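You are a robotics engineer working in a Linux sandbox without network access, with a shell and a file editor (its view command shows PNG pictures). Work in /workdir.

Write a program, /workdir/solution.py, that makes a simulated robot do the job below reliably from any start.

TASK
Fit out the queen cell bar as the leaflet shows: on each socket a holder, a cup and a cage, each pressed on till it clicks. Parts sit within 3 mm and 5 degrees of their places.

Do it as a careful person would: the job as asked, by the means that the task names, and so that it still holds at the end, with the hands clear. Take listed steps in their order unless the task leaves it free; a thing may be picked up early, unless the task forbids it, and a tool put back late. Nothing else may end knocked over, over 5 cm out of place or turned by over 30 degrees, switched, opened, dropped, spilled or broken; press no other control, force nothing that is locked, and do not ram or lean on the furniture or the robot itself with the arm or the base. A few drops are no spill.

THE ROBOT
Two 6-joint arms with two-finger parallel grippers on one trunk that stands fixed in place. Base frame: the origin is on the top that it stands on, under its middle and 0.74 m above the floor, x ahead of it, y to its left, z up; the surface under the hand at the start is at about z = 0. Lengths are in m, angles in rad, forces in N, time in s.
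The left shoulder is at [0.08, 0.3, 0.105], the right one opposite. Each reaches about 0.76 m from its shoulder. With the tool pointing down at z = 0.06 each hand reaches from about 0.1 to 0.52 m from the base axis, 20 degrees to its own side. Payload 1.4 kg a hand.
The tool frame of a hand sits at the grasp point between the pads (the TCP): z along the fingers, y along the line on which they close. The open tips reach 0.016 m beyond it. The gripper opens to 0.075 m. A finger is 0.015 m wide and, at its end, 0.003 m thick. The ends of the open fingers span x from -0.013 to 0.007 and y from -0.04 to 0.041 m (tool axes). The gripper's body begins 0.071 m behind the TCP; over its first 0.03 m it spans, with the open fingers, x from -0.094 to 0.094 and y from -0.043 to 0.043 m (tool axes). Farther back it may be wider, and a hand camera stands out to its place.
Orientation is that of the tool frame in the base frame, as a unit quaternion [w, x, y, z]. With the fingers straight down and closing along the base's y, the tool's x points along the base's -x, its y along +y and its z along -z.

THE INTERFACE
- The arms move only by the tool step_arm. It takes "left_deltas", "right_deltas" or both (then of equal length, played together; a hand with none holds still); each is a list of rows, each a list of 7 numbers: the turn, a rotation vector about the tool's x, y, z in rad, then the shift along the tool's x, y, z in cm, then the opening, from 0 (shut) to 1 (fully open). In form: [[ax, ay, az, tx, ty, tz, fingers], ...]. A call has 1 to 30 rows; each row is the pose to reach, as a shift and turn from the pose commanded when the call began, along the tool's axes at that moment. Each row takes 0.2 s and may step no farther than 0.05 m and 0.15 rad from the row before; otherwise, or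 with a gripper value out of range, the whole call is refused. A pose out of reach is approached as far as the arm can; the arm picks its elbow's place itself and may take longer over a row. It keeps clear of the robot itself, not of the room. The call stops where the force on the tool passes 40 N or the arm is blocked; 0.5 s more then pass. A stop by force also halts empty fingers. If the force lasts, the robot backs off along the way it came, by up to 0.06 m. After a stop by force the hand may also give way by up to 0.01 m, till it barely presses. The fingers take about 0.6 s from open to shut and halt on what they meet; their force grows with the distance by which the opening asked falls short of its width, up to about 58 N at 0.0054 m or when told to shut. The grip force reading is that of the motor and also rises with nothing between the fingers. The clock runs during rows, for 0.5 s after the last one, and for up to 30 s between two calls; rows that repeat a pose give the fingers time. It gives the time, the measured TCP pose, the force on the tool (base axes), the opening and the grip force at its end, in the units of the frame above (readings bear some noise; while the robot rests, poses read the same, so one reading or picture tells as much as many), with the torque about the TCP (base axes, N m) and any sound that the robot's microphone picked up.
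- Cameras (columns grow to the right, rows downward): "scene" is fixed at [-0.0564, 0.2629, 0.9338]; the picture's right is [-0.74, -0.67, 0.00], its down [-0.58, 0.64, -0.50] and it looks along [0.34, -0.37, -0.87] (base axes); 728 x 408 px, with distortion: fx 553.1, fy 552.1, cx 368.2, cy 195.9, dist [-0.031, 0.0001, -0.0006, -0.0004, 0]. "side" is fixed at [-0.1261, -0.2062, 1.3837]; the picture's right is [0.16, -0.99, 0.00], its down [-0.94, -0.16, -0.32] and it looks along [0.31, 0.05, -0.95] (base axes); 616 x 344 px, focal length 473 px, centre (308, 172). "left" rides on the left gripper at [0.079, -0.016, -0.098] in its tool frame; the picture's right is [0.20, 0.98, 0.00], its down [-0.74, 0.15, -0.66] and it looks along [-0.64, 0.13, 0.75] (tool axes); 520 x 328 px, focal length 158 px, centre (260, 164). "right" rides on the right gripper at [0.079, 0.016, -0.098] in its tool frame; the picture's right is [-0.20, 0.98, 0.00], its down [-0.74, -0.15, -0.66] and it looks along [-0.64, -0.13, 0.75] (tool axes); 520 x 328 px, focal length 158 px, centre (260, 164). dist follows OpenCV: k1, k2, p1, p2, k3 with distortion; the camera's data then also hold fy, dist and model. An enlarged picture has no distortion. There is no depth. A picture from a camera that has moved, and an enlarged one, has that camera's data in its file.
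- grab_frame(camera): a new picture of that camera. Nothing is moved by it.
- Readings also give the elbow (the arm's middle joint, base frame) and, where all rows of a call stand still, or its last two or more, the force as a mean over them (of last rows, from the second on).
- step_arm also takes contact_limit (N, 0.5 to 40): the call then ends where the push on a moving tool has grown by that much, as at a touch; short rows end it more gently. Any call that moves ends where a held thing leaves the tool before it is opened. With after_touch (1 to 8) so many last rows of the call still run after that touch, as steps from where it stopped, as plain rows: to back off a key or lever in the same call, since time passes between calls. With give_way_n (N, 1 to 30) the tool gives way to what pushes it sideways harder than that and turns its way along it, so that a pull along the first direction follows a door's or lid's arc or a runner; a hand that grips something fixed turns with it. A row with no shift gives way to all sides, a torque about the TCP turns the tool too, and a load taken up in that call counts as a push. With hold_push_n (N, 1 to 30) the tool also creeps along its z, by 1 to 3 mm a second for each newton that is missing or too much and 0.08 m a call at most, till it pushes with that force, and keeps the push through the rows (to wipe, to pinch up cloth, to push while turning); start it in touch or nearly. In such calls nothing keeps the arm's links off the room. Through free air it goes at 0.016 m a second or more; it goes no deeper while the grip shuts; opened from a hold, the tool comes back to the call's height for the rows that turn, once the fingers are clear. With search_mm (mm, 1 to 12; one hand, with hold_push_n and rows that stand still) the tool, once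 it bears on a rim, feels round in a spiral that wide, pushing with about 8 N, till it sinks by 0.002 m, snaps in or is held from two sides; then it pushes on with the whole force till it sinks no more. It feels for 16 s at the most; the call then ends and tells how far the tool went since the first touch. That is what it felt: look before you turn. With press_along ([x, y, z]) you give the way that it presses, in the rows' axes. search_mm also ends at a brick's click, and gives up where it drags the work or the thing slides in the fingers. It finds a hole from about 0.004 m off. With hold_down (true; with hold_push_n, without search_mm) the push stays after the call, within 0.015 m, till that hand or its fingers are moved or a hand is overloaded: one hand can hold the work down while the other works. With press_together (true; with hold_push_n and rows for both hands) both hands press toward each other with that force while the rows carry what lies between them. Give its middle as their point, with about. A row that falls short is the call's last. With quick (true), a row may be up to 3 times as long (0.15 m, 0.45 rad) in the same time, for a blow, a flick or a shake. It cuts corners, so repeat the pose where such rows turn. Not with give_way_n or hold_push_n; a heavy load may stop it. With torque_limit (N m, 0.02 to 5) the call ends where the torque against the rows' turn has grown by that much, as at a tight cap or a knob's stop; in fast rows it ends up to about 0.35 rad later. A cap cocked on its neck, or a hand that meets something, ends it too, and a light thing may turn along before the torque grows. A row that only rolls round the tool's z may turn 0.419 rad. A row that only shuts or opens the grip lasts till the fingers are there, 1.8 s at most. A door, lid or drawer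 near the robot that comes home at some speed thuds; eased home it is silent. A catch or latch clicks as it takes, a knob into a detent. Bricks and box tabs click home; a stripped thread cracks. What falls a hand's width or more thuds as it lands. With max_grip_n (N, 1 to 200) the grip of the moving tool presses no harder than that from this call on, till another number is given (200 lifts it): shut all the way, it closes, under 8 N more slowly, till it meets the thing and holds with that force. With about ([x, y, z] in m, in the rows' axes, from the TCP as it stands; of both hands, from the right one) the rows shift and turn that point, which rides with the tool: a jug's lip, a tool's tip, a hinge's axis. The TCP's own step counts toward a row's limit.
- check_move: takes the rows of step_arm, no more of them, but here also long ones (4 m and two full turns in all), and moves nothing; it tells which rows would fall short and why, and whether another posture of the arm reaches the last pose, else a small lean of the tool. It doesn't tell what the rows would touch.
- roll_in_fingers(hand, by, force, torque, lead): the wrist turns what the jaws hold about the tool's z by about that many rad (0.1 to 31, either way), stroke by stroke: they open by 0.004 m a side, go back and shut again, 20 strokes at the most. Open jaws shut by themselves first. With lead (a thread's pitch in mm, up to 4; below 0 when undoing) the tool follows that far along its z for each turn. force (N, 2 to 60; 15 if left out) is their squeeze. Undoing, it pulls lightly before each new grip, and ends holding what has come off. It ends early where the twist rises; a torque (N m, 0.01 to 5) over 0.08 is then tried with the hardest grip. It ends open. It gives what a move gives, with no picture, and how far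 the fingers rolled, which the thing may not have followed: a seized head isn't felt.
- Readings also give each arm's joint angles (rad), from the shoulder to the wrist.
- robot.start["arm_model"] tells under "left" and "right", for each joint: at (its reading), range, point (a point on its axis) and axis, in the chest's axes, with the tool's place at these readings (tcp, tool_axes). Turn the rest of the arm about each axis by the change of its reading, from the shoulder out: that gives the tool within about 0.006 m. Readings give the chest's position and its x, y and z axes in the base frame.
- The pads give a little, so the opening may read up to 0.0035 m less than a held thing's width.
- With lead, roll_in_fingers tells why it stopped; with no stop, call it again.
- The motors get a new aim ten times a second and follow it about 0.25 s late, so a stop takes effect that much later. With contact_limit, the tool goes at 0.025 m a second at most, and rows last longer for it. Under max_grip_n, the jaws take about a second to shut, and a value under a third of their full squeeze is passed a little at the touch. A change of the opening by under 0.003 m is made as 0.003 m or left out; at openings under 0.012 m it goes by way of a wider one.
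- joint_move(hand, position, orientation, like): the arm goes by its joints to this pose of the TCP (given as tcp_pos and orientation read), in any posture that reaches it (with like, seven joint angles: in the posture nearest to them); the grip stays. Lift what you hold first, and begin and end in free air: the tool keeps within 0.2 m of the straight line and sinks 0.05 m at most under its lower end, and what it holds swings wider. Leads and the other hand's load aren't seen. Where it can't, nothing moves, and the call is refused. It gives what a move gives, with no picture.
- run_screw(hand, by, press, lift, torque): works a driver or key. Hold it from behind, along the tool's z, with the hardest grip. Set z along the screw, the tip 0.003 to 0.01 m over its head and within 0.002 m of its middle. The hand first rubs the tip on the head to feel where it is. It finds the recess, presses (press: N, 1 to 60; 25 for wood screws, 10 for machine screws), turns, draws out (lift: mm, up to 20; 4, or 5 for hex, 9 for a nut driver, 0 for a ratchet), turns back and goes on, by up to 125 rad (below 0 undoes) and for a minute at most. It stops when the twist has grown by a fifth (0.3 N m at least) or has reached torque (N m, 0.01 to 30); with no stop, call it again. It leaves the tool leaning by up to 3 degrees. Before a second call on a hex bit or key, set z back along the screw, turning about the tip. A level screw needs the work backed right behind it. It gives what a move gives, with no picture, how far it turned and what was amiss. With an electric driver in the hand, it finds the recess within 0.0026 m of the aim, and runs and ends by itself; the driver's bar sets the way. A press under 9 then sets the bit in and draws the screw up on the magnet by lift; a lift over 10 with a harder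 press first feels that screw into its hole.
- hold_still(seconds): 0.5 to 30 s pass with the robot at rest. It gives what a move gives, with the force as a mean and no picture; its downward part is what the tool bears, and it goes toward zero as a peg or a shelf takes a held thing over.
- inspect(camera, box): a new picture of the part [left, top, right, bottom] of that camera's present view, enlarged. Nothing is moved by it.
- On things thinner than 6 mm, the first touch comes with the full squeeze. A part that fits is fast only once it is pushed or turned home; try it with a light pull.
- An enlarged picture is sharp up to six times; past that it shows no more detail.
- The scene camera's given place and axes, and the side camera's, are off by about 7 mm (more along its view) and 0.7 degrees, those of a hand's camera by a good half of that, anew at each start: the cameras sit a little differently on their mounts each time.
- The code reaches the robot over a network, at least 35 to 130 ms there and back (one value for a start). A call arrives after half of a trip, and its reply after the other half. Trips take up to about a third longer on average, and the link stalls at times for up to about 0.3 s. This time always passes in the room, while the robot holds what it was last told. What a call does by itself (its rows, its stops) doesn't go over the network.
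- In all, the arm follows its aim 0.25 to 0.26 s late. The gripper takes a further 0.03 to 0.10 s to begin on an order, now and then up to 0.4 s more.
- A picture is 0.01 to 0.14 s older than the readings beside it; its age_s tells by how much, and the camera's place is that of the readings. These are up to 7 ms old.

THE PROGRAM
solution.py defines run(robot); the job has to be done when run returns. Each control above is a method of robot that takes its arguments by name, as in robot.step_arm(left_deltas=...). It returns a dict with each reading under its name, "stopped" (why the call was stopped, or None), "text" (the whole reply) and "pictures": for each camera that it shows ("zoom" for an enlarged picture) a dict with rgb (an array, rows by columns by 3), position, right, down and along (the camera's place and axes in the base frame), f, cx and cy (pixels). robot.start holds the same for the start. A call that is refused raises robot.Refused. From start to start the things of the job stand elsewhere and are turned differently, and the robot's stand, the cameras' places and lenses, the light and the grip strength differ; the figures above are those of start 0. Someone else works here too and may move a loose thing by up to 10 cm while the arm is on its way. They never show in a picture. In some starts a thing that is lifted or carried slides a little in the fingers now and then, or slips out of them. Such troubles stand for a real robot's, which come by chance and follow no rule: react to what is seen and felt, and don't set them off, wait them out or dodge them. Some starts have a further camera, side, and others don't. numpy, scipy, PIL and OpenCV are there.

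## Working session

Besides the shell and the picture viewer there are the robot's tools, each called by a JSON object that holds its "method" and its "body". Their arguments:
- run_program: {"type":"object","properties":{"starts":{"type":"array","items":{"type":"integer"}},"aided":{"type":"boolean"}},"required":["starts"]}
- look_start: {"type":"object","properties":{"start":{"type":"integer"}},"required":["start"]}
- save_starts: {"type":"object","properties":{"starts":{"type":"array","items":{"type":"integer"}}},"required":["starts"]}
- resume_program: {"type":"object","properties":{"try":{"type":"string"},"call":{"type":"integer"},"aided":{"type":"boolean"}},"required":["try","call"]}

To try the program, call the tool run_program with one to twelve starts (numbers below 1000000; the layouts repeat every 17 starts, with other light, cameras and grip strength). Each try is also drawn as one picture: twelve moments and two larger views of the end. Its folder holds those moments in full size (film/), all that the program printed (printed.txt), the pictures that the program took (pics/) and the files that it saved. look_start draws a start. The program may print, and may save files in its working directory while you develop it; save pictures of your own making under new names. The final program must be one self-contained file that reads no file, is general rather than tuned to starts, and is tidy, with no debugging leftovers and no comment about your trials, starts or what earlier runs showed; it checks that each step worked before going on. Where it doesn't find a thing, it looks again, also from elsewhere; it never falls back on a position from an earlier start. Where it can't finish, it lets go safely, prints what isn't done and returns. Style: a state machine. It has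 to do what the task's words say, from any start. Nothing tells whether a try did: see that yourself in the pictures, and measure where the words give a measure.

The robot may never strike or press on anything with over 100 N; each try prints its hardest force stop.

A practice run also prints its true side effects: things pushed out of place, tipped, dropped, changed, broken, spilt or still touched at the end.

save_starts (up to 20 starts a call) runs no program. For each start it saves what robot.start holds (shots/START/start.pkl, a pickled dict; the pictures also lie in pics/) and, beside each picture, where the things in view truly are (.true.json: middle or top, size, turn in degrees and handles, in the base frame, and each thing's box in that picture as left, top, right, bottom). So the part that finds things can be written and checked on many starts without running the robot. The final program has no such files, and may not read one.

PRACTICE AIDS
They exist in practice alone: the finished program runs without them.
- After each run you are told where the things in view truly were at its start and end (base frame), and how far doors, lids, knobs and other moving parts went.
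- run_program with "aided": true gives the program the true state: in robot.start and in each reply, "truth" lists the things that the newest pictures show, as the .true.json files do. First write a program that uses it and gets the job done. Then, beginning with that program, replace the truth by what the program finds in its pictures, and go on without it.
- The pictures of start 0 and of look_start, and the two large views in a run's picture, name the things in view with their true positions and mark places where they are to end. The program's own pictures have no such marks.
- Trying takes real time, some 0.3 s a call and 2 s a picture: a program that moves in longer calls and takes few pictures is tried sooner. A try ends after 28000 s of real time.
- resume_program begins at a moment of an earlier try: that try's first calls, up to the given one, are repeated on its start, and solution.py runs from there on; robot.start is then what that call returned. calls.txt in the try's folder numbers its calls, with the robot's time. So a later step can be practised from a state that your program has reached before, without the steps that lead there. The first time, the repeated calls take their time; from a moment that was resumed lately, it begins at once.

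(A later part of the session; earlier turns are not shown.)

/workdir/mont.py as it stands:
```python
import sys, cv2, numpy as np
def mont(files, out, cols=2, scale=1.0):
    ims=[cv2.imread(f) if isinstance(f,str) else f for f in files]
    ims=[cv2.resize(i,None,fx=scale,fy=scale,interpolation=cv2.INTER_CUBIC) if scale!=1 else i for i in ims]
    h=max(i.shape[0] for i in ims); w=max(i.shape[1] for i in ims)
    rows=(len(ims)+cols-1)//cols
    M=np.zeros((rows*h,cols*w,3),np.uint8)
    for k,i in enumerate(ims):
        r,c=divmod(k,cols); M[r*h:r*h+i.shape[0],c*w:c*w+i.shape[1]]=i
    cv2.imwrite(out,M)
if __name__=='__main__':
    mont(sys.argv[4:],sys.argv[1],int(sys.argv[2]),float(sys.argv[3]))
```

View /workdir/v/a.png

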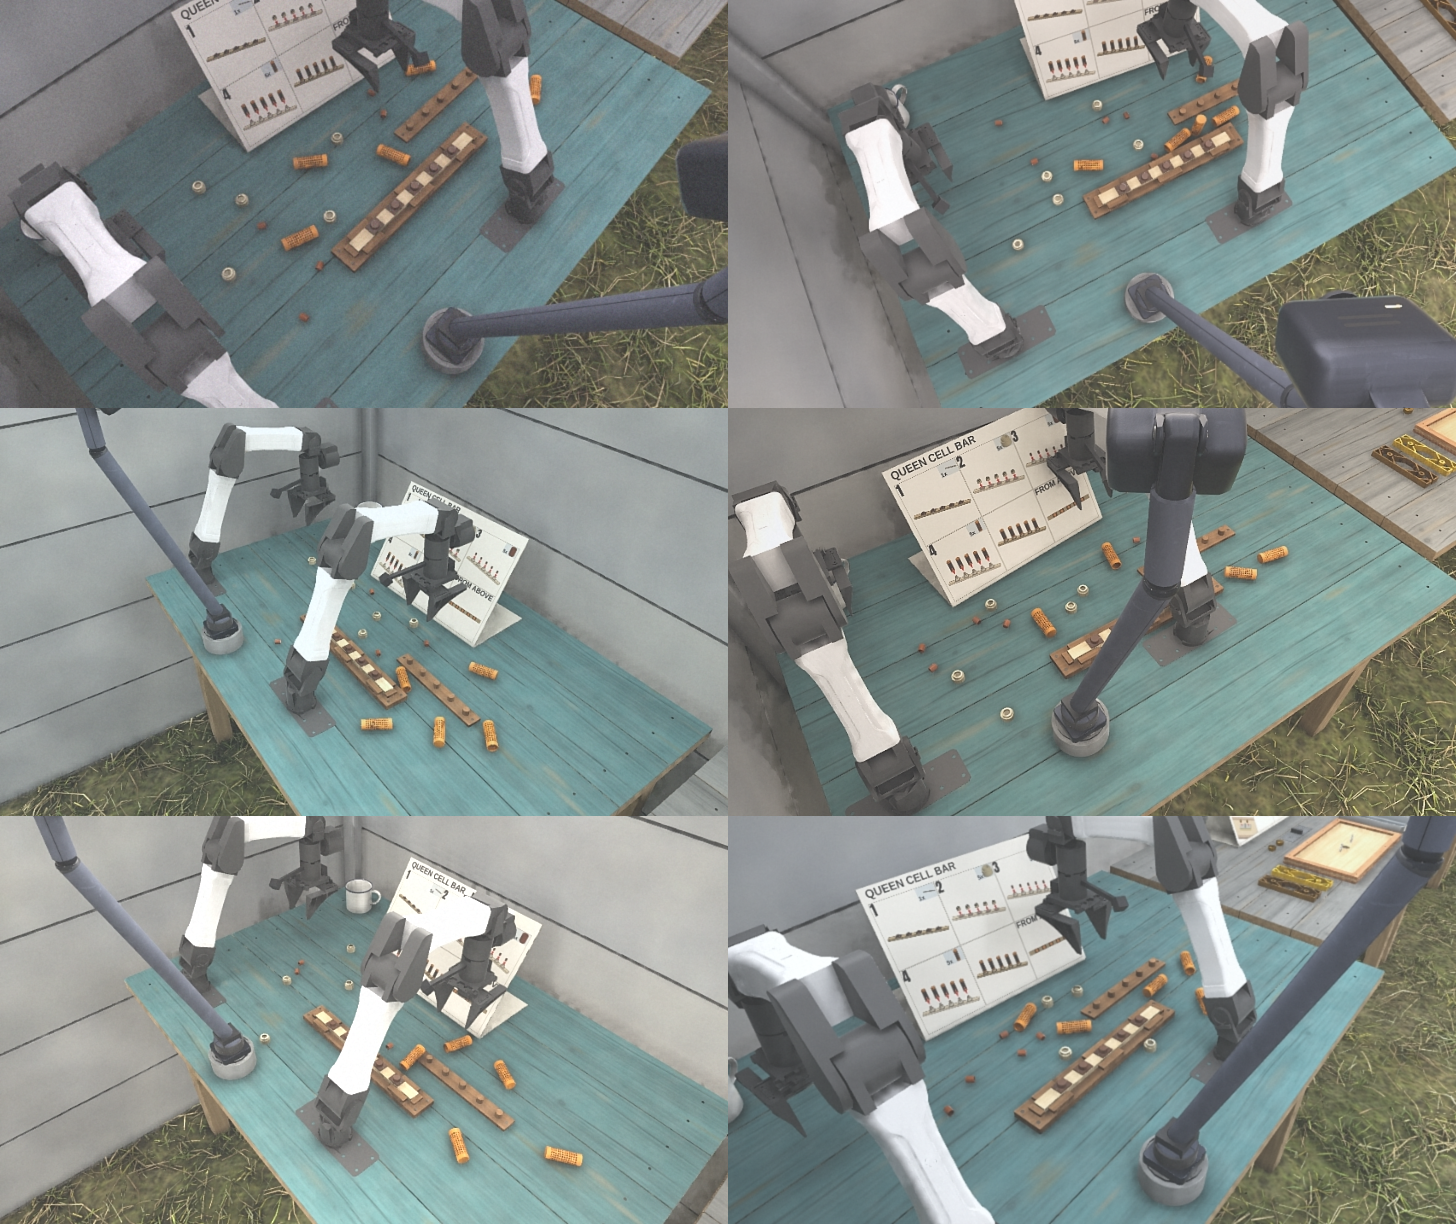

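View /workdir/v/b.png

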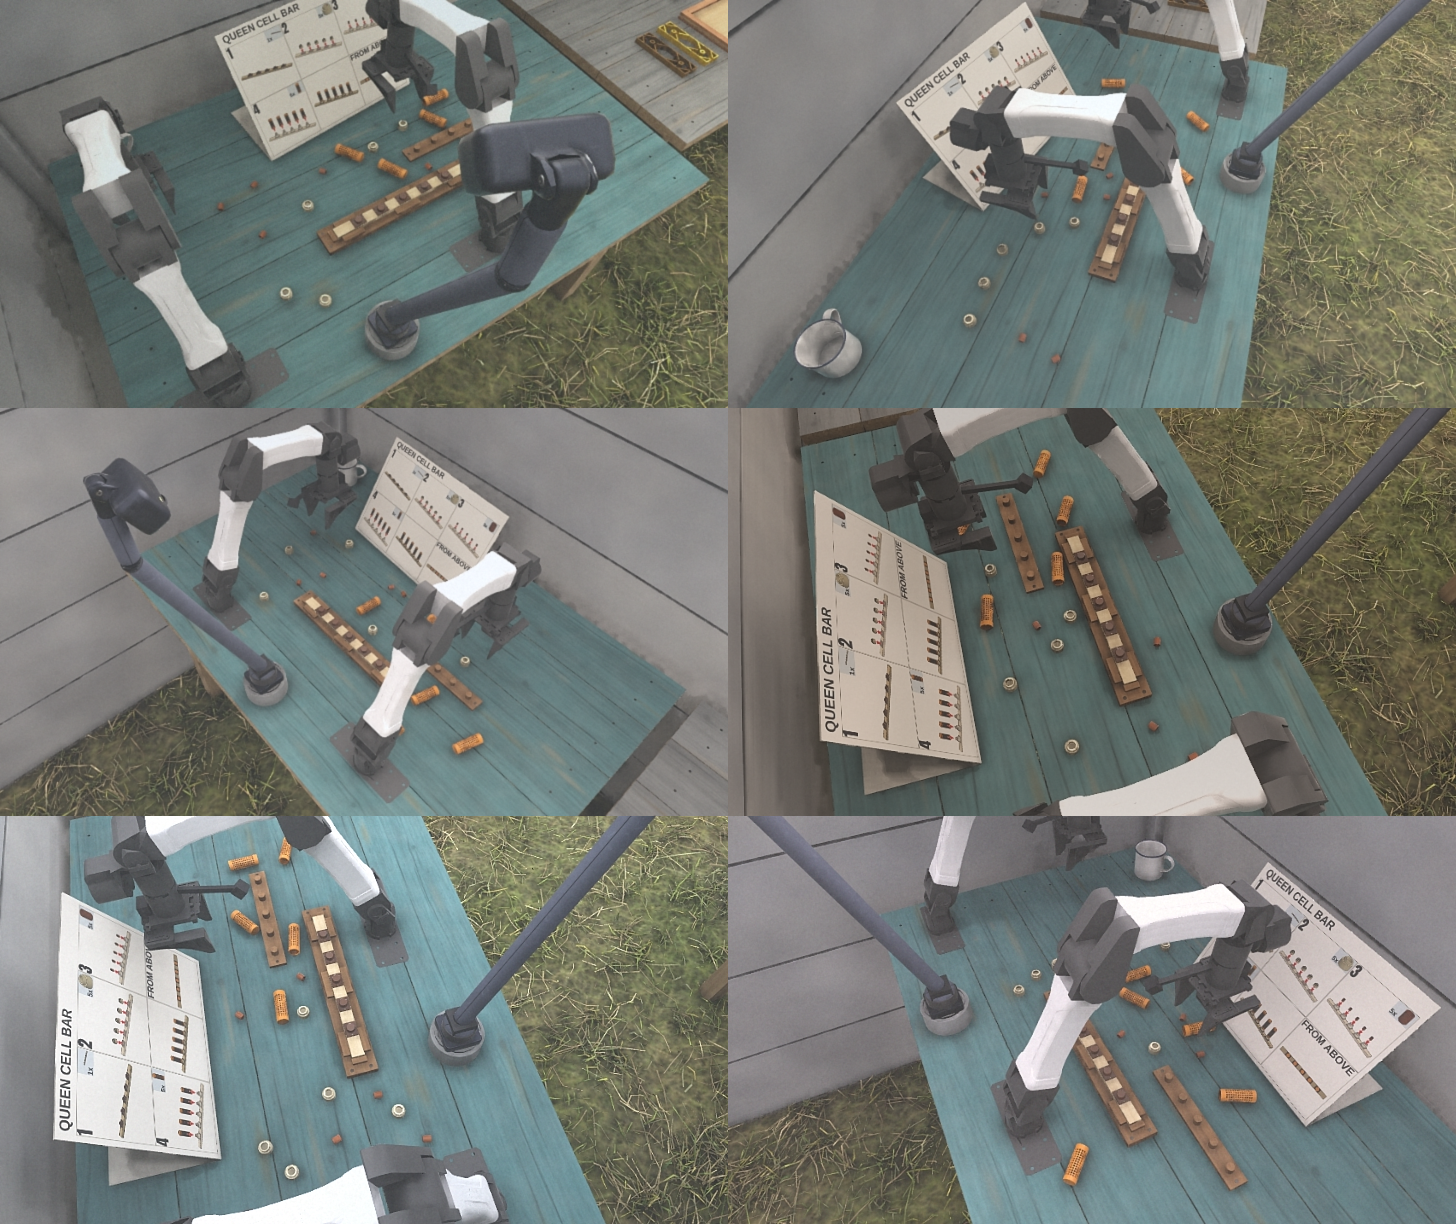

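View /workdir/v/c.png

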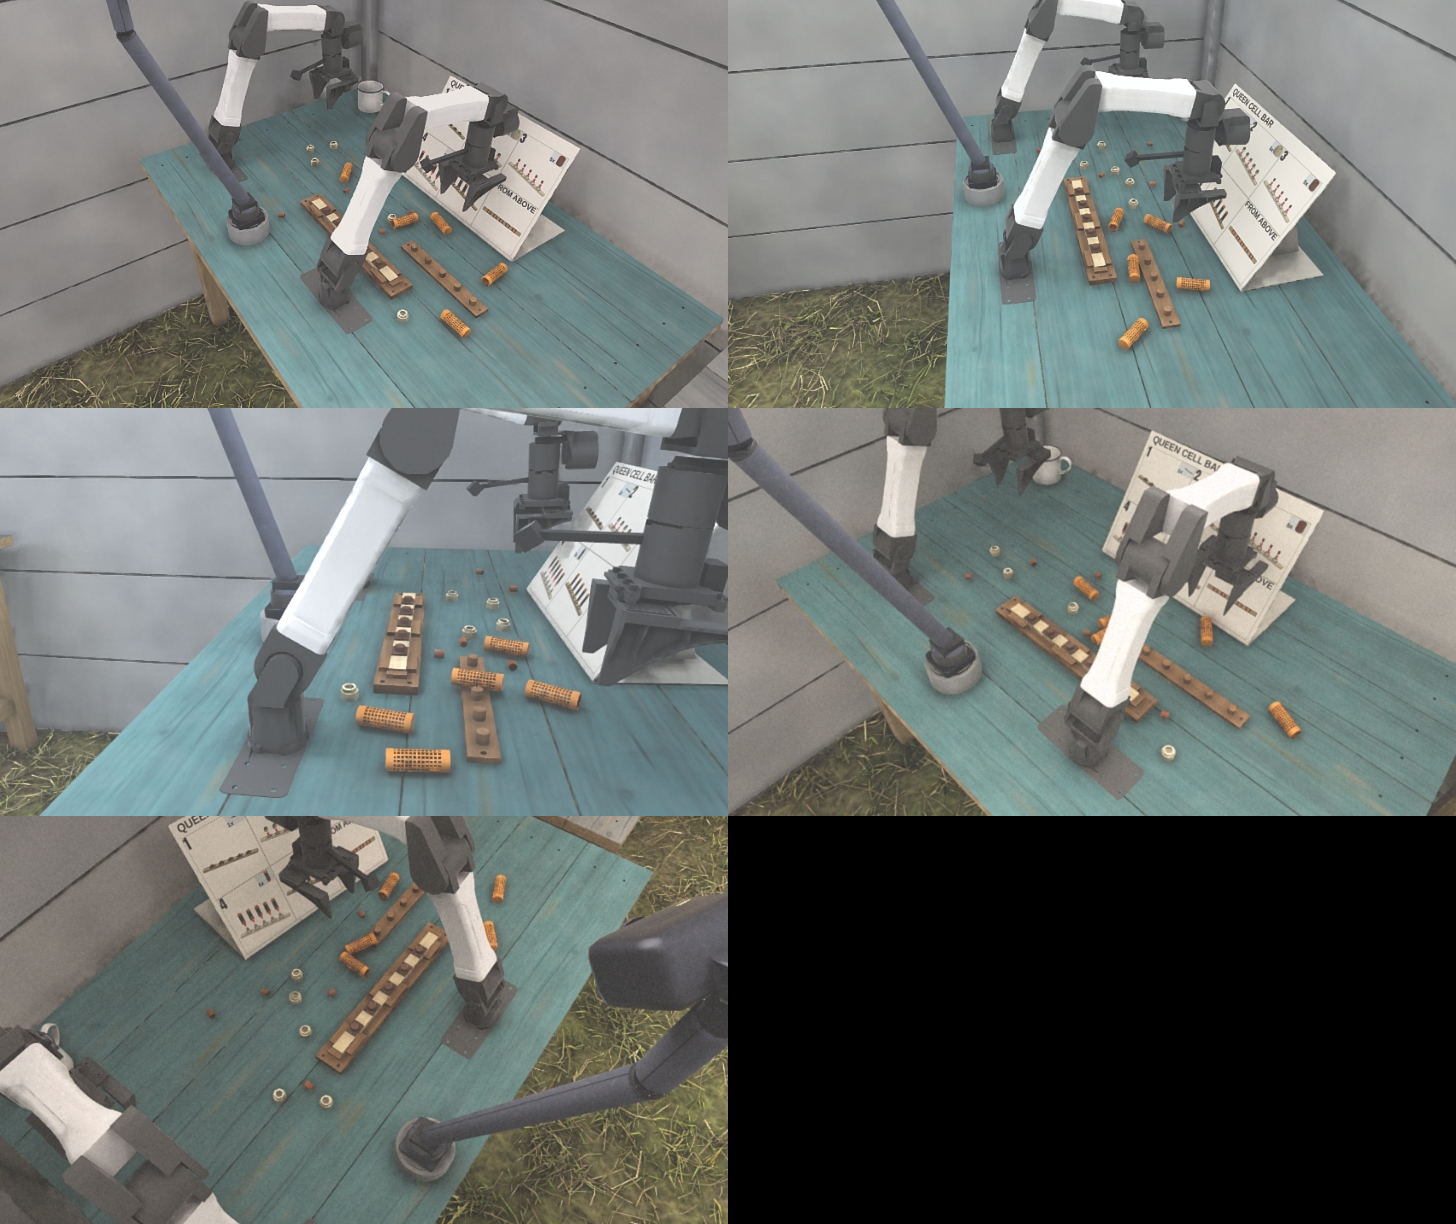

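```bash
cd /workdir; cat > truth.py <<'E'
import json,glob
def things(s):
    out={}
    for f in sorted(glob.glob(f'/workdir/shots/{s}/pics/*.true.json')):
        for t in json.load(open(f))['things']:
            out[(t['name'],tuple(t['centre']))]=t
    return sorted(out.values(),key=lambda t:t['name'])
E
python3 - <<'E'
from truth import *
import numpy as np
for s in range(17):
    T=things(s)
    print(s, '; '.join(f"{t['name'].split()[-1]} {t['centre'][0]:.3f},{t['centre'][1]:.3f},{t['centre'][2]:.3f} y{t['yaw']:.0f}" for t in T if t['name'] in('cell bar','leaflet','enamel mug')), set(t['name'] for t in T)-{'cell bar','leaflet','enamel mug','cup holder','queen cell cup','cell cage'})
    for n in ('cup holder','queen cell cup','cell cage'):
        print('    ',n.split()[-1],' '.join(f"({t['centre'][0]*1000:.0f},{t['centre'][1]*1000:.0f}"+(f" y{t['yaw']:.0f}" if n!='cup holder' else '')+(f" T{t['tilt']} z{t['centre'][2]}" if t['tilt'] not in (90,) and n!='cup holder' else '')+")" for t in T if t['name']==n))
print([t for t in things(2) if t['name']=='cell bar'])
E
python3 -c "import mujoco; print(mujoco.__version__)"
```

```text
0 leaflet 0.612,-0.244,0.133 y-97 set()
     holder (316,-32) (432,-169) (367,173) (465,58) (548,96)
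     cup (212,136 y10) (260,51 y-66) (462,-306 y-175) (397,68 y55) (406,-282 y-50)
     cage (324,38 y161) (207,-550 y-149) (319,-215 y107) (429,-91 y141) (429,-427 y-33)
1 leaflet 0.601,-0.235,0.133 y-96 set()
     holder (233,193) (285,69) (317,-156) (346,67) (454,-120)
     cup (394,77 y-86) (523,110 y-114) (410,-119 y104) (275,-175 y-142) (397,-169 y179)
     cage (284,-376 y-176) (325,-29 y-27) (417,-400 y41) (286,-296 y-75 T0 z0.033) (284,-242 y-167)
2 bar 0.235,-0.230,0.024 y-90 set()
     holder (377,200) (404,19) (444,-224) (307,-184) (380,-144)
     cup (112,-85 y-32) (435,-43 y-114) (361,12 y123) (420,-307 y-122) (298,-266 y65)
     cage (289,-380 y155) (464,-467 y25) (256,-549 y-42) (159,-456 y58) (338,-618 y144)
3 mug 0.560,0.270,0.040 y-60 set()
     holder (245,-131) (98,95) (345,5) (221,136) (271,-177)
     cup (267,168 y-71) (324,47 y-163) (283,1 y133) (334,-364 y-117) (323,169 y-37)
     cage (320,-283 y78) (239,-62 y-91) (195,-383 y-32) (119,-488 y138) (120,-586 y168)
4 bar 0.235,-0.180,0.024 y-90 set()
     holder (92,15) (481,165) (372,39) (256,164) (450,65)
     cup (383,-19 y-39) (304,-195 y2) (351,-77 y-9) (332,205 y1) (299,178 y-131)
     cage (223,-485 y-32) (436,-430 y-28) (312,-263 y-174 T79 z0.018) (427,-299 y74) (359,-634 y-147)
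5 leaflet 0.599,-0.174,0.133 y-97 set()
     holder (277,206) (297,-96) (430,-189) (188,-214) (407,-257)
     cup (424,-60 y83) (360,-46 y-140) (382,61 y39) (354,132 y-8) (366,-102 y174)
     cage (331,-160 y-42) (426,-121 y22) (281,-496 y43) (178,-396 y47) (287,-375 y-177)
6 bar 0.235,-0.180,0.024 y-90 set()
     holder (335,1) (175,134) (121,75) (401,-207) (422,-305)
     cup (321,116 y-58) (402,-73 y-141) (432,165 y156) (449,78 y-71) (288,-287 y2)
     cage (412,-149 y-57) (321,-210 y-62) (410,-565 y-29) (455,-425 y-2) (399,-378 y-63)
7 bar 0.235,0.170,0.024 y-90 set()
     holder (405,297) (459,375) (460,458) (450,540) (336,259)
     cup (431,208 y27) (339,537 y94) (289,167 y-176) (263,552 y-127) (303,104 y57)
     cage (140,43 y57) (357,170 y-173) (284,-1 y166) (136,-147 y-125) (398,-222 y108)
8 leaflet 0.605,0.065,0.133 y-94 set()
     holder (303,-43) (157,237) (463,238) (409,-267) (315,335)
     cup (440,34 y155) (259,216 y-139) (327,192 y-79) (413,348 y170) (449,-7 y64)
     cage (162,-269 y-12) (264,-270 y-104) (436,-146 y168) (346,22 y-94) (248,-420 y-107)
9 bar 0.235,-0.130,0.024 y-90 set()
     holder (334,-79) (436,-33) (293,-131) (366,110) (413,-283)
     cup (180,191 y-173) (157,-28 y-114) (224,120 y-59) (308,270 y-93) (359,-132 y107)
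     cage (285,-242 y166) (441,-189 y-14) (227,-379 y150) (447,-405 y141) (236,-526 y148)
10 mug 0.610,0.320,0.040 y-60 set()
     holder (347,158) (263,-138) (255,39) (143,104) (383,104)
     cup (261,123 y-163) (169,64 y179) (385,-165 y131) (251,-219 y-51) (110,164 y-11)
     cage (303,-158 y175) (212,-563 y-20) (313,-554 y-88) (245,-311 y-12) (338,-382 y-147)
11 bar 0.235,-0.230,0.024 y-90; leaflet 0.615,-0.325,0.133 y-91 set()
     holder (160,2) (269,45) (212,31) (354,-263) (531,-10)
     cup (445,120 y-86) (309,-202 y-156) (450,-219 y-141) (430,-316 y171)
     cage (418,-67 y-91) (462,-260 y79) (380,-131 y30) (109,-420 y-45) (437,-429 y62)
12 mug 0.610,0.320,0.040 y-60; leaflet 0.551,-0.238,0.133 y-90 set()
     holder (281,155) (373,199) (315,-170) (306,220) (147,-430)
     cup (266,-191 y154) (92,3 y136) (284,-7 y15) (370,-180 y91)
     cage (221,-511 y3) (325,56 y-46) (388,-458 y97) (402,-257 y-9) (334,-197 y-101)
13 leaflet 0.589,-0.239,0.133 y-87 set()
     holder (362,-119) (350,39) (375,-27) (272,84) (340,184)
     cup (310,27 y-131) (480,168 y140) (158,189 y116) (434,-39 y-13) (455,-220 y-132)
     cage (263,-530 y-48) (398,-214 y40) (306,-180 y154) (413,-425 y71) (306,-356 y-10)
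14 leaflet 0.535,0.099,0.133 y-86 set()
     holder (345,191) (292,37) (268,227) (126,-192) (352,77)
     cup (281,-3 y-86) (336,420 y-36) (348,-80 y96) (397,295 y-167) (243,-53 y-7)
     cage (179,-260 y79) (220,-338 y-86) (388,-176 y-118) (346,-26 y71) (292,-160 y79)
15 leaflet 0.556,-0.170,0.133 y-92 set()
     holder (253,142) (283,226) (278,-45) (407,-92) (146,-406)
     cup (392,-12 y106) (184,201 y-24) (247,-116 y123) (320,130 y62) (203,-355 y-71)
     cage (420,-295 y126) (272,-150 y-101) (340,-521 y156) (339,-27 y-8) (312,-132 y73)
16 leaflet 0.581,-0.348,0.133 y-101 set()
     holder (269,67) (380,-111) (192,27) (314,-63) (412,-155)
     cup (493,15 y-20) (328,-164 y62) (438,-87 y-163) (399,-363 y159) (239,20 y-180)
     cage (138,-473 y-142) (348,-291 y150 T99 z0.016) (395,-464 y10) (188,-603 y-158) (330,-243 y-95)
[{'name': 'cell bar', 'centre': [0.235, -0.23, 0.024], 'size': [0.336, 0.024, 0.02], 'yaw': -90.0, 'tilt': 0, 'foot_top_z': [0.014, 0.034], 'box': [260, 180, 314, 238]}]
3.10.0
```

```bash
cd /workdir; cat > solution.py <<'E'
import numpy as np, cv2
def run(robot):
    def z(cam,box,name):
        r=robot.inspect(camera=cam,box=box)
        p=r['pictures']['zoom']
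        print(name,{k:(v if k!='rgb' else v.shape) for k,v in p.items()})
        print(r['text'])
        cv2.imwrite(name+'.png',p['rgb'][:,:,::-1])
    z('scene',[80,70,280,400],'leaf')
    z('scene',[80,190,260,340],'leaf2')
    z('scene',[80,80,260,230],'leaf3')
    z('scene',[340,200,460,300],'bar')
    z('scene',[240,80,360,170],'pegs')
    z('scene',[240,170,360,260],'parts')
    z('right',[0,0,520,328],'r0')
    z('right',[130,0,390,164],'r1')
    z('right',[216,40,304,96],'r2')
    z('right',[240,50,280,90],'r3')
    print([x for x in dir(robot) if not x.startswith('_')])
E
```

```text
(no output)
```

{"method": "run_program", "body": {"starts": [9], "aided": true}}

```text
start 9: the program ran to its end; ended at 2 s after 10 calls; force stops 0; side effects: none; picture: runs/002_start9/film.png
truly, at the start (base frame, m): cup holder middle [0.334, -0.079, 0.008], turned -80.0 degrees; queen cell cup middle [0.18, 0.191, 0.006], turned -173.0 degrees; cell cage middle [0.285, -0.242, 0.011], turned 166.0 degrees; cup holder middle [0.436, -0.033, 0.008], turned 59.0 degrees; queen cell cup middle [0.157, -0.028, 0.006], turned -114.0 degrees; cell cage middle [0.441, -0.189, 0.012], turned -14.0 degrees; cup holder middle [0.293, -0.131, 0.008], turned 67.0 degrees; queen cell cup middle [0.224, 0.12, 0.006], turned -59.0 degrees; cell cage middle [0.227, -0.379, 0.012], turned 150.0 degrees; cup holder middle [0.366, 0.11, 0.008], turned 123.0 degrees; queen cell cup middle [0.308, 0.27, 0.006], turned -93.0 degrees; cell cage middle [0.447, -0.405, 0.012], turned 141.0 degrees; cup holder middle [0.413, -0.283, 0.008], turned -152.0 degrees; queen cell cup middle [0.359, -0.132, 0.006], turned 107.0 degrees; cell cage middle [0.236, -0.526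, 0.012], turned 148.0 degrees; cell bar middle [0.235, -0.13, 0.024], turned -90.0 degrees
truly, at the end (base frame, m): cup holder middle [0.334, -0.079, 0.008], turned -80.0 degrees; queen cell cup middle [0.18, 0.191, 0.006], turned -173.0 degrees; cell cage middle [0.285, -0.242, 0.011], turned 166.0 degrees; cup holder middle [0.436, -0.033, 0.008], turned 59.0 degrees; queen cell cup middle [0.157, -0.028, 0.006], turned -114.0 degrees; cell cage middle [0.441, -0.189, 0.012], turned -14.0 degrees; cup holder middle [0.293, -0.131, 0.008], turned 67.0 degrees; queen cell cup middle [0.224, 0.12, 0.006], turned -59.0 degrees; cell cage middle [0.227, -0.379, 0.012], turned 150.0 degrees; cup holder middle [0.366, 0.11, 0.008], turned 123.0 degrees; queen cell cup middle [0.308, 0.27, 0.006], turned -93.0 degrees; cell cage middle [0.447, -0.405, 0.012], turned 141.0 degrees; cup holder middle [0.413, -0.283, 0.008], turned -152.0 degrees; queen cell cup middle [0.359, -0.132, 0.006], turned 107.0 degrees; cell cage middle [0.236, -0.526, 0.012], turned 148.0 degrees; cell bar middle [0.235, -0.13, 0.024], turned -90.0 degrees
 f, cx and cy of its own
leaf3 {'position': array([0.4188, 0.3678, 0.9176]), 'right': array([-0.9464,  0.3229,  0.    ]), 'down': array([ 0.2775,  0.8133, -0.5114]), 'along': array([-0.1652, -0.484 , -0.8593]), 'f': 1490.8, 'cx': 901.8, 'cy': 315.5, 'age_s': 0.045, 'rgb': (409, 728, 3)}
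2.70 times; it has an f, cx and cy of its own
bar {'position': array([0.4188, 0.3678, 0.9176]), 'right': array([-0.9464,  0.3229,  0.    ]), 'down': array([ 0.2775,  0.8133, -0.5114]), 'along': array([-0.1652, -0.484 , -0.8593]), 'f': 2250.3, 'cx': 234.0, 'cy': -16.9, 'age_s': 0.048, 'rgb': (409, 728, 3)}
4.07 times; it has an f, cx and cy of its own
pegs {'position': array([0.4188, 0.3678, 0.9176]), 'right': array([-0.9464,  0.3229,  0.    ]), 'down': array([ 0.2775,  0.8133, -0.5114]), 'along': array([-0.1652, -0.484 , -0.8593]), 'f': 2499.8, 'cx': 672.8, 'cy': 525.9, 'age_s': 0.051, 'rgb': (409, 728, 3)}
4.52 times; it has an f, cx and cy of its own
parts {'position': array([0.4188, 0.3678, 0.9176]), 'right': array([-0.9464,  0.3229,  0.    ]), 'down': array([ 0.2775,  0.8133, -0.5114]), 'along': array([-0.1652, -0.484 , -0.8593]), 'f': 2502.2, 'cx': 673.1, 'cy': 117.4, 'age_s': 0.051, 'rgb': (409, 728, 3)}
4.52 times; it has an f, cx and cy of its own
r0 {'position': array([ 0.321 , -0.2774,  0.2207]), 'right': array([0.2066, 0.9784, 0.0082]), 'down': array([ 0.7502, -0.1638,  0.6405]), 'along': array([ 0.628 , -0.1261, -0.7679]), 'f': 158.0, 'cx': 260.0, 'cy': 164.0, 'age_s': 0.032, 'rgb': (328, 520, 3)}
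1.00 times; it has an f, cx and cy of its own
r1 {'position': array([ 0.321 , -0.2774,  0.2207]), 'right': array([0.2066, 0.9784, 0.0082]), 'down': array([ 0.7502, -0.1638,  0.6405]), 'along': array([ 0.628 , -0.1261, -0.7679]), 'f': 316.1, 'cx': 260.0, 'cy': 328.0, 'age_s': 0.036, 'rgb': (328, 520, 3)}
2.00 times; it has an f, cx and cy of its own
r2 {'position': array([ 0.321 , -0.2774,  0.2207]), 'right': array([0.2066, 0.9784, 0.0082]), 'down': array([ 0.7502, -0.1638,  0.6405]), 'along': array([ 0.628 , -0.1261, -0.7679]), 'f': 925.7, 'cx': 260.0, 'cy': 726.3, 'age_s': 0.029, 'rgb': (328, 520, 3)}
5.86 times; it has an f, cx and cy of its own
r3 {'position': array([ 0.321 , -0.2774,  0.2207]), 'right': array([0.2066, 0.9784, 0.0082]), 'down': array([ 0.7502, -0.1638,  0.6405]), 'along': array([ 0.628 , -0.1261, -0.7679]), 'f': 1295.9, 'cx': 260.0, 'cy': 934.8, 'age_s': 0.022, 'rgb': (328, 520, 3)}
8.20 times; it has an f, cx and cy of its own
['Refused', 'start']
```

```bash
cd /workdir; ls -R runs/002_start9 | head -60; cat runs/002_start9/calls.txt; R=runs/002_start9; python3 mont.py v/a.png 2 1 $R/{leaf,leaf2,leaf3,bar,pegs,parts}.png; python3 mont.py v/b.png 2 1.4 $R/r{0,1,2,3}.png
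```

```text
runs/002_start9:
bar.png
calls.txt
film
film.png
leaf.png
leaf2.png
leaf3.png
parts.png
pegs.png
pics
printed.txt
r0.png
r1.png
r2.png
r3.png
solution.py

runs/002_start9/film:
00_0s.png
01_0s.png
02_0s.png
03_0s.png
04_0s.png
05_0s.png
06_2s.png
07_2s.png
08_2s.png
09_2s.png
10_2s.png
11_2s.png

runs/002_start9/pics:
000_left.json
000_left.png
000_right.json
000_right.png
000_scene.json
000_scene.png
000_side.json
000_side.png
001_zoom.json
001_zoom.png
002_zoom.json
002_zoom.png
003_zoom.json
003_zoom.png
004_zoom.json
004_zoom.png
005_zoom.json
005_zoom.png
006_zoom.json
006_zoom.png
007_zoom.json
007_zoom.png
008_zoom.json
008_zoom.png
009_zoom.json
009_zoom.png
010_zoom.json
1 0.1 s inspect
2 0.3 s inspect
3 0.5 s inspect
4 0.7 s inspect
5 0.8 s inspect
6 1.1 s inspect
7 1.2 s inspect
8 1.4 s inspect
9 1.6 s inspect
10 1.7 s inspect
```

View /workdir/v/a.png

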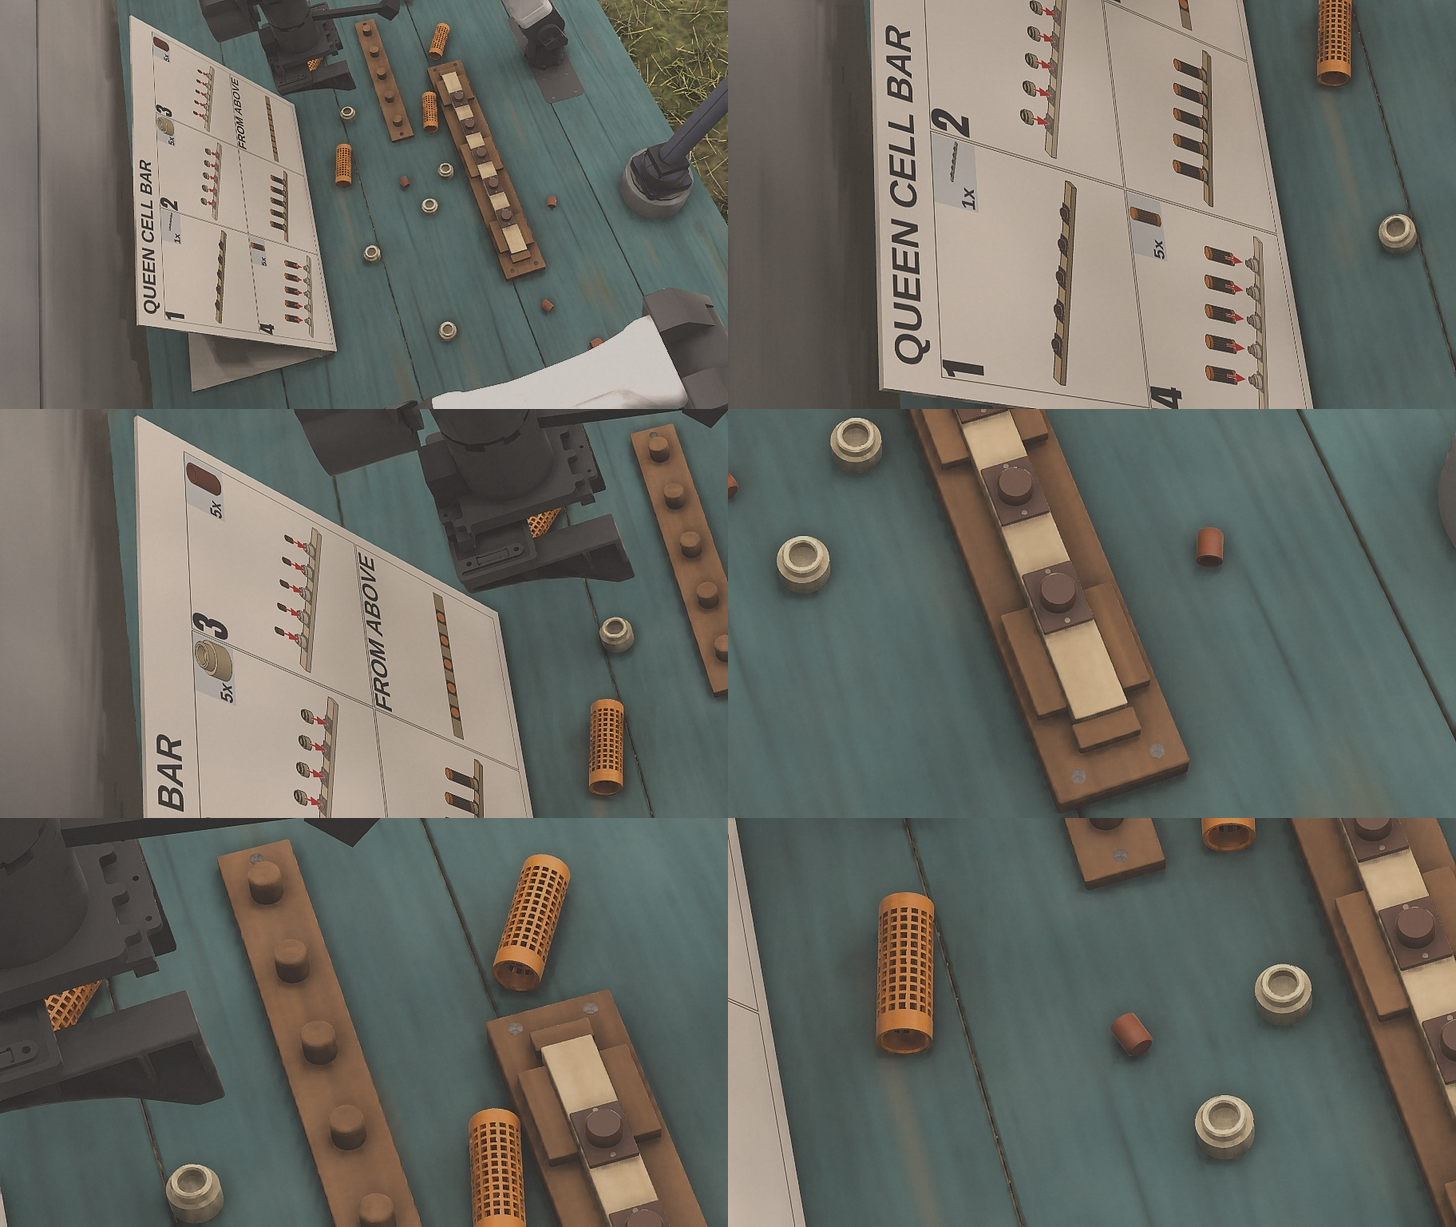

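View /workdir/v/b.png

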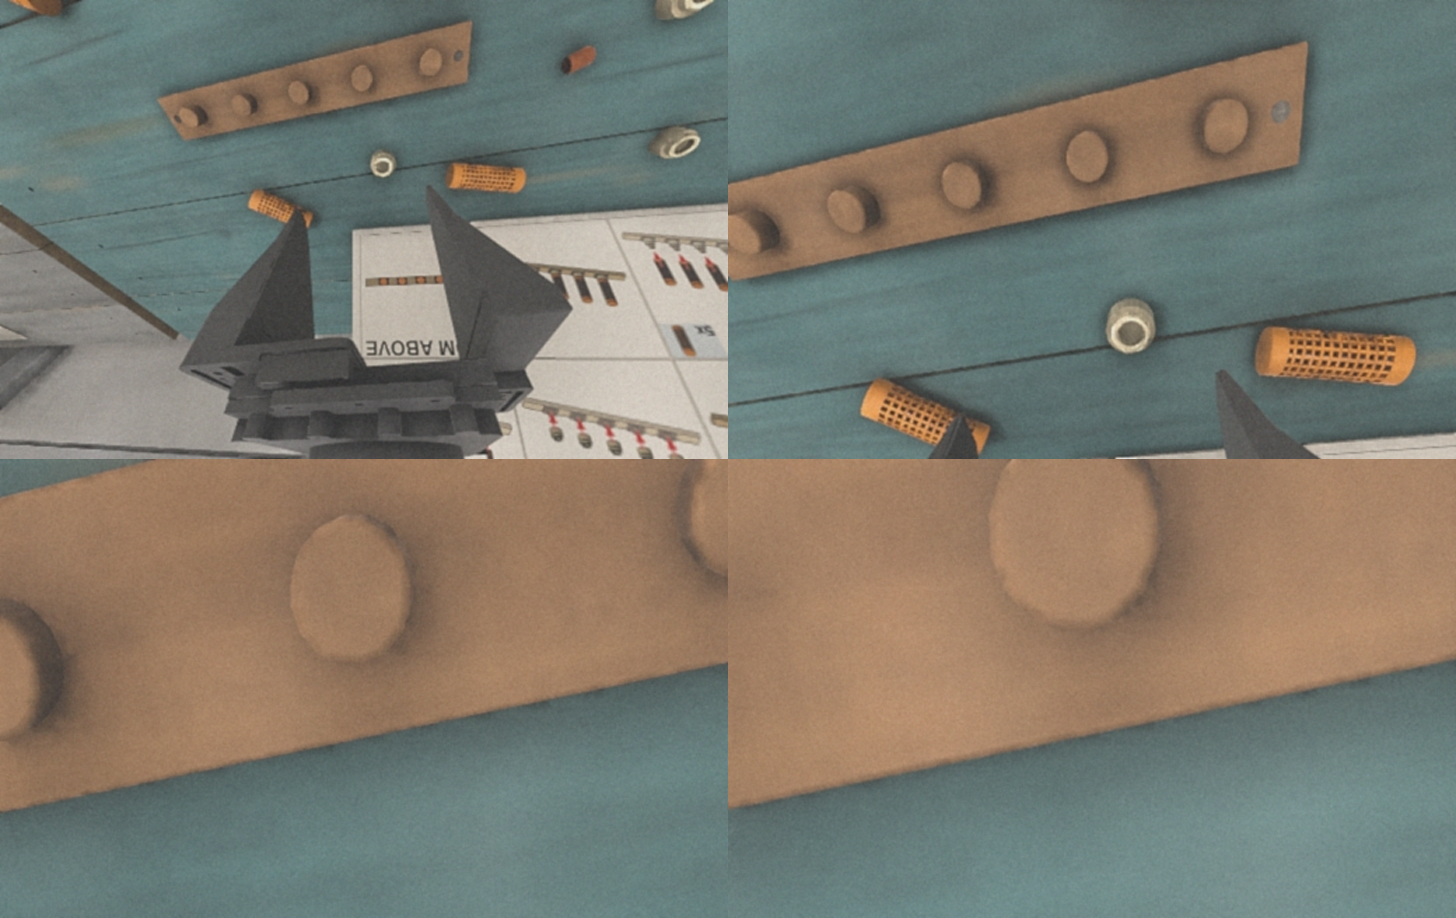

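View /workdir/runs/002_start9/film.png

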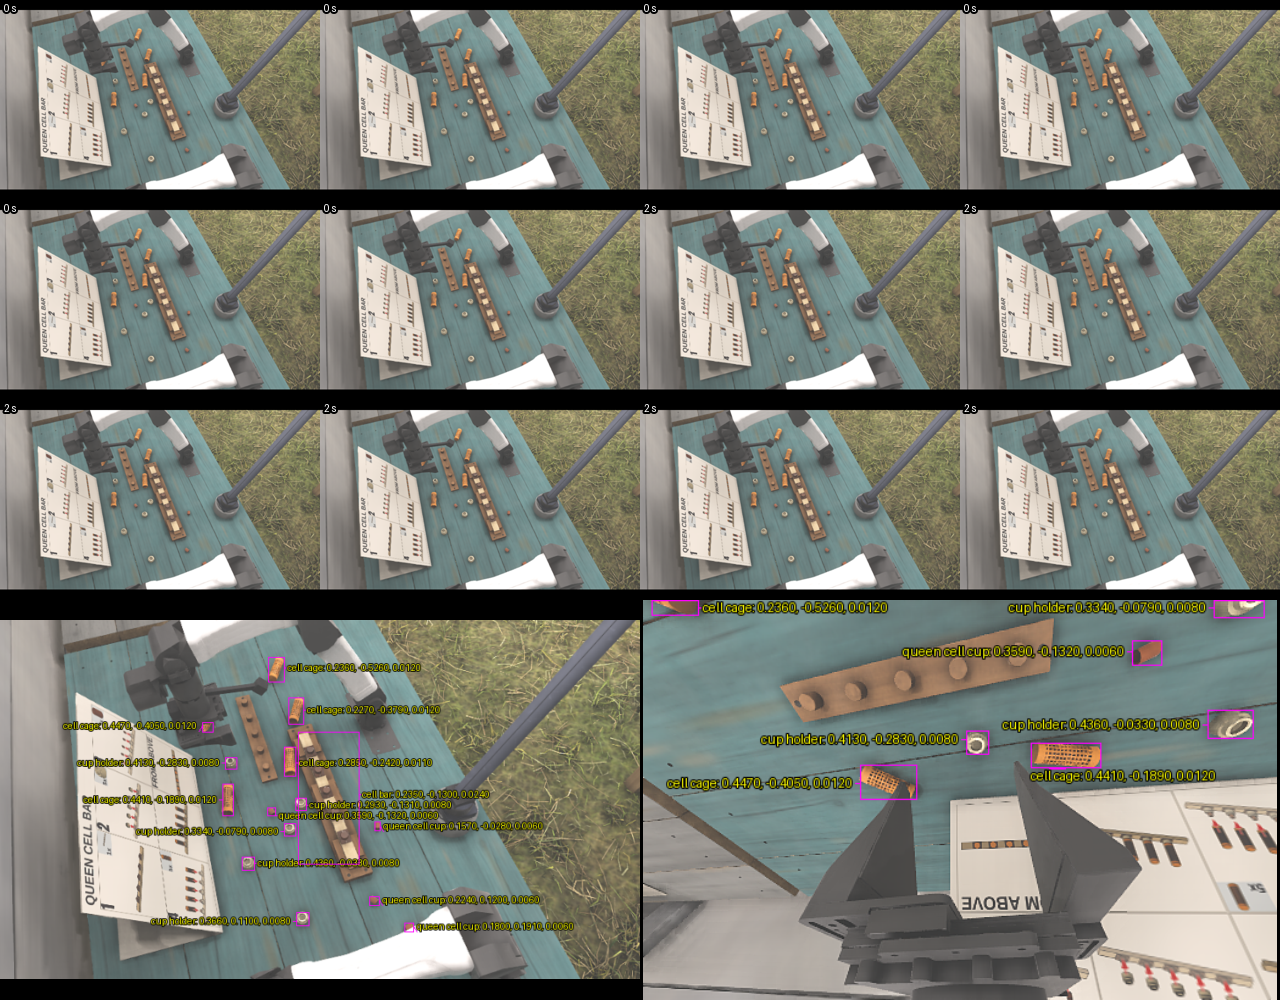

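```bash
cd /workdir; cat > solution.py <<'E'
import numpy as np, cv2, time, pickle
from scipy.spatial.transform import Rotation as Ro
def q2R(q): return Ro.from_quat([q[1],q[2],q[3],q[0]]).as_matrix()
def R2q(R):
    q=Ro.from_matrix(R).as_quat(); return [float(q[3]),float(q[0]),float(q[1]),float(q[2])]
D=np.diag([-1.,1,-1])
def run(robot):
    def c(name,**k):
        t=time.time()
        try: r=getattr(robot,name)(**k)
        except robot.Refused as e:
            print(name,'REFUSED',e); return None
        print('==',name,'wall %.2f'%(time.time()-t),list(r.get('pictures',{})),r.get('time_s'),r.get('stopped'))
        print({a:r.get('right_'+a) for a in('tcp_pos','orientation','force','joint angles','finger_gap')})
        return r
    r=c('step_arm',right_deltas=[[0,0,0,0,0,-2,1]]); print(r['text']); print([k for k in r])
    r=c('step_arm',right_deltas=[[0,0,0,0.1,0,0,1]])
    r=c('step_arm',right_deltas=[[0,0,0,0.1,0,0,1]])
    r=c('step_arm',right_deltas=[[0,0,0,0.1,0,0,1]])
    r=c('step_arm',right_deltas=[[0,0,0,0.1,0,0,1]])
    r=c('hold_still',seconds=1); print(r['text'])
    r=c('joint_move',hand='right',position=[0.3,-0.2,0.12],orientation=R2q(D)); print(r['text'])
    r=c('joint_move',hand='right',position=[0.302,-0.2,0.12],orientation=R2q(D))
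    r=c('joint_move',hand='right',position=[0.304,-0.2,0.12],orientation=R2q(D))
    r=c('joint_move',hand='right',position=[0.304,-0.2,0.10],orientation=R2q(D))
    r=c('grab_frame',camera='right'); print(r['text']); print([k for k in r])
    r=c('check_move',right_deltas=[[0,0,0,-30,0,0,1],[0,0,0,0,50,0,1]]); print(r['text']); print([k for k in r])
    r=c('joint_move',hand='right',position=[0.28,-0.13,0.08],orientation=R2q(D))
    r=c('grab_frame',camera='right')
    r=c('inspect',camera='right',box=[173,40,347,150])
    r=c('step_arm',right_deltas=[[0,0,0,0,0,0,0]])
    r=c('inspect',camera='right',box=[173,90,347,200])
    r=c('inspect',camera='scene',box=[240,130,420,230])
    r=c('inspect',camera='side',box=[260,140,400,220])
E
```

```text
(no output)
```

{"method": "run_program", "body": {"starts": [9]}}

```text
start 9: the program ran to its end; ended at 13 s after 19 calls; force stops 0; side effects: none; picture: runs/003_start9/film.png
truly, at the start (base frame, m): cup holder middle [0.334, -0.079, 0.008], turned -80.0 degrees; queen cell cup middle [0.18, 0.191, 0.006], turned -173.0 degrees; cell cage middle [0.285, -0.242, 0.011], turned 166.0 degrees; cup holder middle [0.436, -0.033, 0.008], turned 59.0 degrees; queen cell cup middle [0.157, -0.028, 0.006], turned -114.0 degrees; cell cage middle [0.441, -0.189, 0.012], turned -14.0 degrees; cup holder middle [0.293, -0.131, 0.008], turned 67.0 degrees; queen cell cup middle [0.224, 0.12, 0.006], turned -59.0 degrees; cell cage middle [0.227, -0.379, 0.012], turned 150.0 degrees; cup holder middle [0.366, 0.11, 0.008], turned 123.0 degrees; queen cell cup middle [0.308, 0.27, 0.006], turned -93.0 degrees; cell cage middle [0.447, -0.405, 0.012], turned 141.0 degrees; cup holder middle [0.413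, -0.283, 0.008], turned -152.0 degrees; queen cell cup middle [0.359, -0.132, 0.006], turned 107.0 degrees; cell cage middle [0.236, -0.526, 0.012], turned 148.0 degrees; cell bar middle [0.235, -0.13, 0.024], turned -90.0 degrees
truly, at the end (base frame, m): cup holder middle [0.334, -0.079, 0.008], turned -80.0 degrees; queen cell cup middle [0.18, 0.191, 0.006], turned -173.0 degrees; cell cage middle [0.285, -0.242, 0.011], turned 166.0 degrees; cup holder middle [0.436, -0.033, 0.008], turned 59.0 degrees; queen cell cup middle [0.157, -0.028, 0.006], turned -114.0 degrees; cell cage middle [0.441, -0.189, 0.012], turned -14.0 degrees; cup holder middle [0.293, -0.131, 0.008], turned 67.0 degrees; queen cell cup middle [0.224, 0.12, 0.006], turned -59.0 degrees; cell cage middle [0.227, -0.379, 0.012], turned 150.0 degrees; cup holder middle [0.366, 0.11, 0.008], turned 123.0 degrees; queen cell cup middle [0.308, 0.27, 0.006], turned -93.0 degrees; cell cage middle [0.447, -0.405, 0.012], turned 141.0 degrees; cup holder middle [0.413, -0.283, 0.008], turned -152.0 degrees; queen cell cup middle [0.359, -0.132, 0.006], turned 107.0 degrees; cell cage middle [0.236, -0.526, 0.012], turned 148.0 degrees; cell bar middle [0.235, -0.13, 0.024], turned -90.0 degrees
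367]
chest position: [0.0002, 0.0001, 0.105]
chest axes: [[1.0, 0.0, 0.0], [0.0, 1.0, 0.0], [0.0, 0.0, 1.0]]
== joint_move wall 0.22 [] 8.0 None
{'tcp_pos': [0.301, -0.1985, 0.1213], 'orientation': [-0.004, -0.003, 1.0, 0.005], 'force': [1.7, 0.2, 1.4], 'joint angles': [0.337, 0.12, 0.0, 1.716, 1.312, 1.559, 0.33], 'finger_gap': 0.0749}
== joint_move wall 0.20 [] 8.8 None
{'tcp_pos': [0.3012, -0.1989, 0.1212], 'orientation': [-0.005, -0.003, 1.0, 0.005], 'force': [-1.0, -0.6, -0.7], 'joint angles': [0.335, 0.12, 0.0, 1.716, 1.312, 1.559, 0.328], 'finger_gap': 0.0749}
== joint_move wall 0.24 [] 9.7 None
{'tcp_pos': [0.3019, -0.1985, 0.107], 'orientation': [-0.001, -0.004, 1.0, 0.006], 'force': [1.0, 0.2, 3.2], 'joint angles': [0.335, 0.12, 0.0, 1.77, 1.25, 1.559, 0.33], 'finger_gap': 0.0749}
== grab_frame wall 0.26 ['right'] None None
{'tcp_pos': None, 'orientation': None, 'force': None, 'joint angles': None, 'finger_gap': None}
taken
['stopped', 'text', 'taken', 'pictures']
== check_move wall 0.13 [] None None
{'tcp_pos': None, 'orientation': None, 'force': None, 'joint angles': None, 'finger_gap': None}
right hand would fall short: row 1, 2 (row 1: joint 4 at its end (1 is at the shoulder); short by 0.142 m and 0.0 rad; no clear posture reaches the last pose from here)
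['stopped', 'text', 'right hand would fall short', 'pictures']
== joint_move wall 0.26 [] 11.1 None
{'tcp_pos': [0.2798, -0.1313, 0.0872], 'orientation': [0.002, -0.016, 1.0, 0.006], 'force': [1.0, 0.8, 2.4], 'joint angles': [0.569, 0.159, 0.0, 1.805, 1.168, 1.562, 0.536], 'finger_gap': 0.0749}
== grab_frame wall 0.41 ['right'] None None
{'tcp_pos': None, 'orientation': None, 'force': None, 'joint angles': None, 'finger_gap': None}
== inspect wall 0.22 ['zoom'] None None
{'tcp_pos': None, 'orientation': None, 'force': None, 'joint angles': None, 'finger_gap': None}
== step_arm wall 0.29 [] 12.6 None
{'tcp_pos': [0.2806, -0.1291, 0.0866], 'orientation': [0.005, -0.004, 1.0, 0.008], 'force': [-0.5, -0.7, 2.0], 'joint angles': [0.571, 0.159, 0.0, 1.805, 1.161, 1.562, 0.56], 'finger_gap': 0.0}
== inspect wall 0.24 ['zoom'] None None
{'tcp_pos': None, 'orientation': None, 'force': None, 'joint angles': None, 'finger_gap': None}
== inspect wall 0.38 ['zoom'] None None
{'tcp_pos': None, 'orientation': None, 'force': None, 'joint angles': None, 'finger_gap': None}
== inspect wall 0.36 ['zoom'] None None
{'tcp_pos': None, 'orientation': None, 'force': None, 'joint angles': None, 'finger_gap': None}
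```

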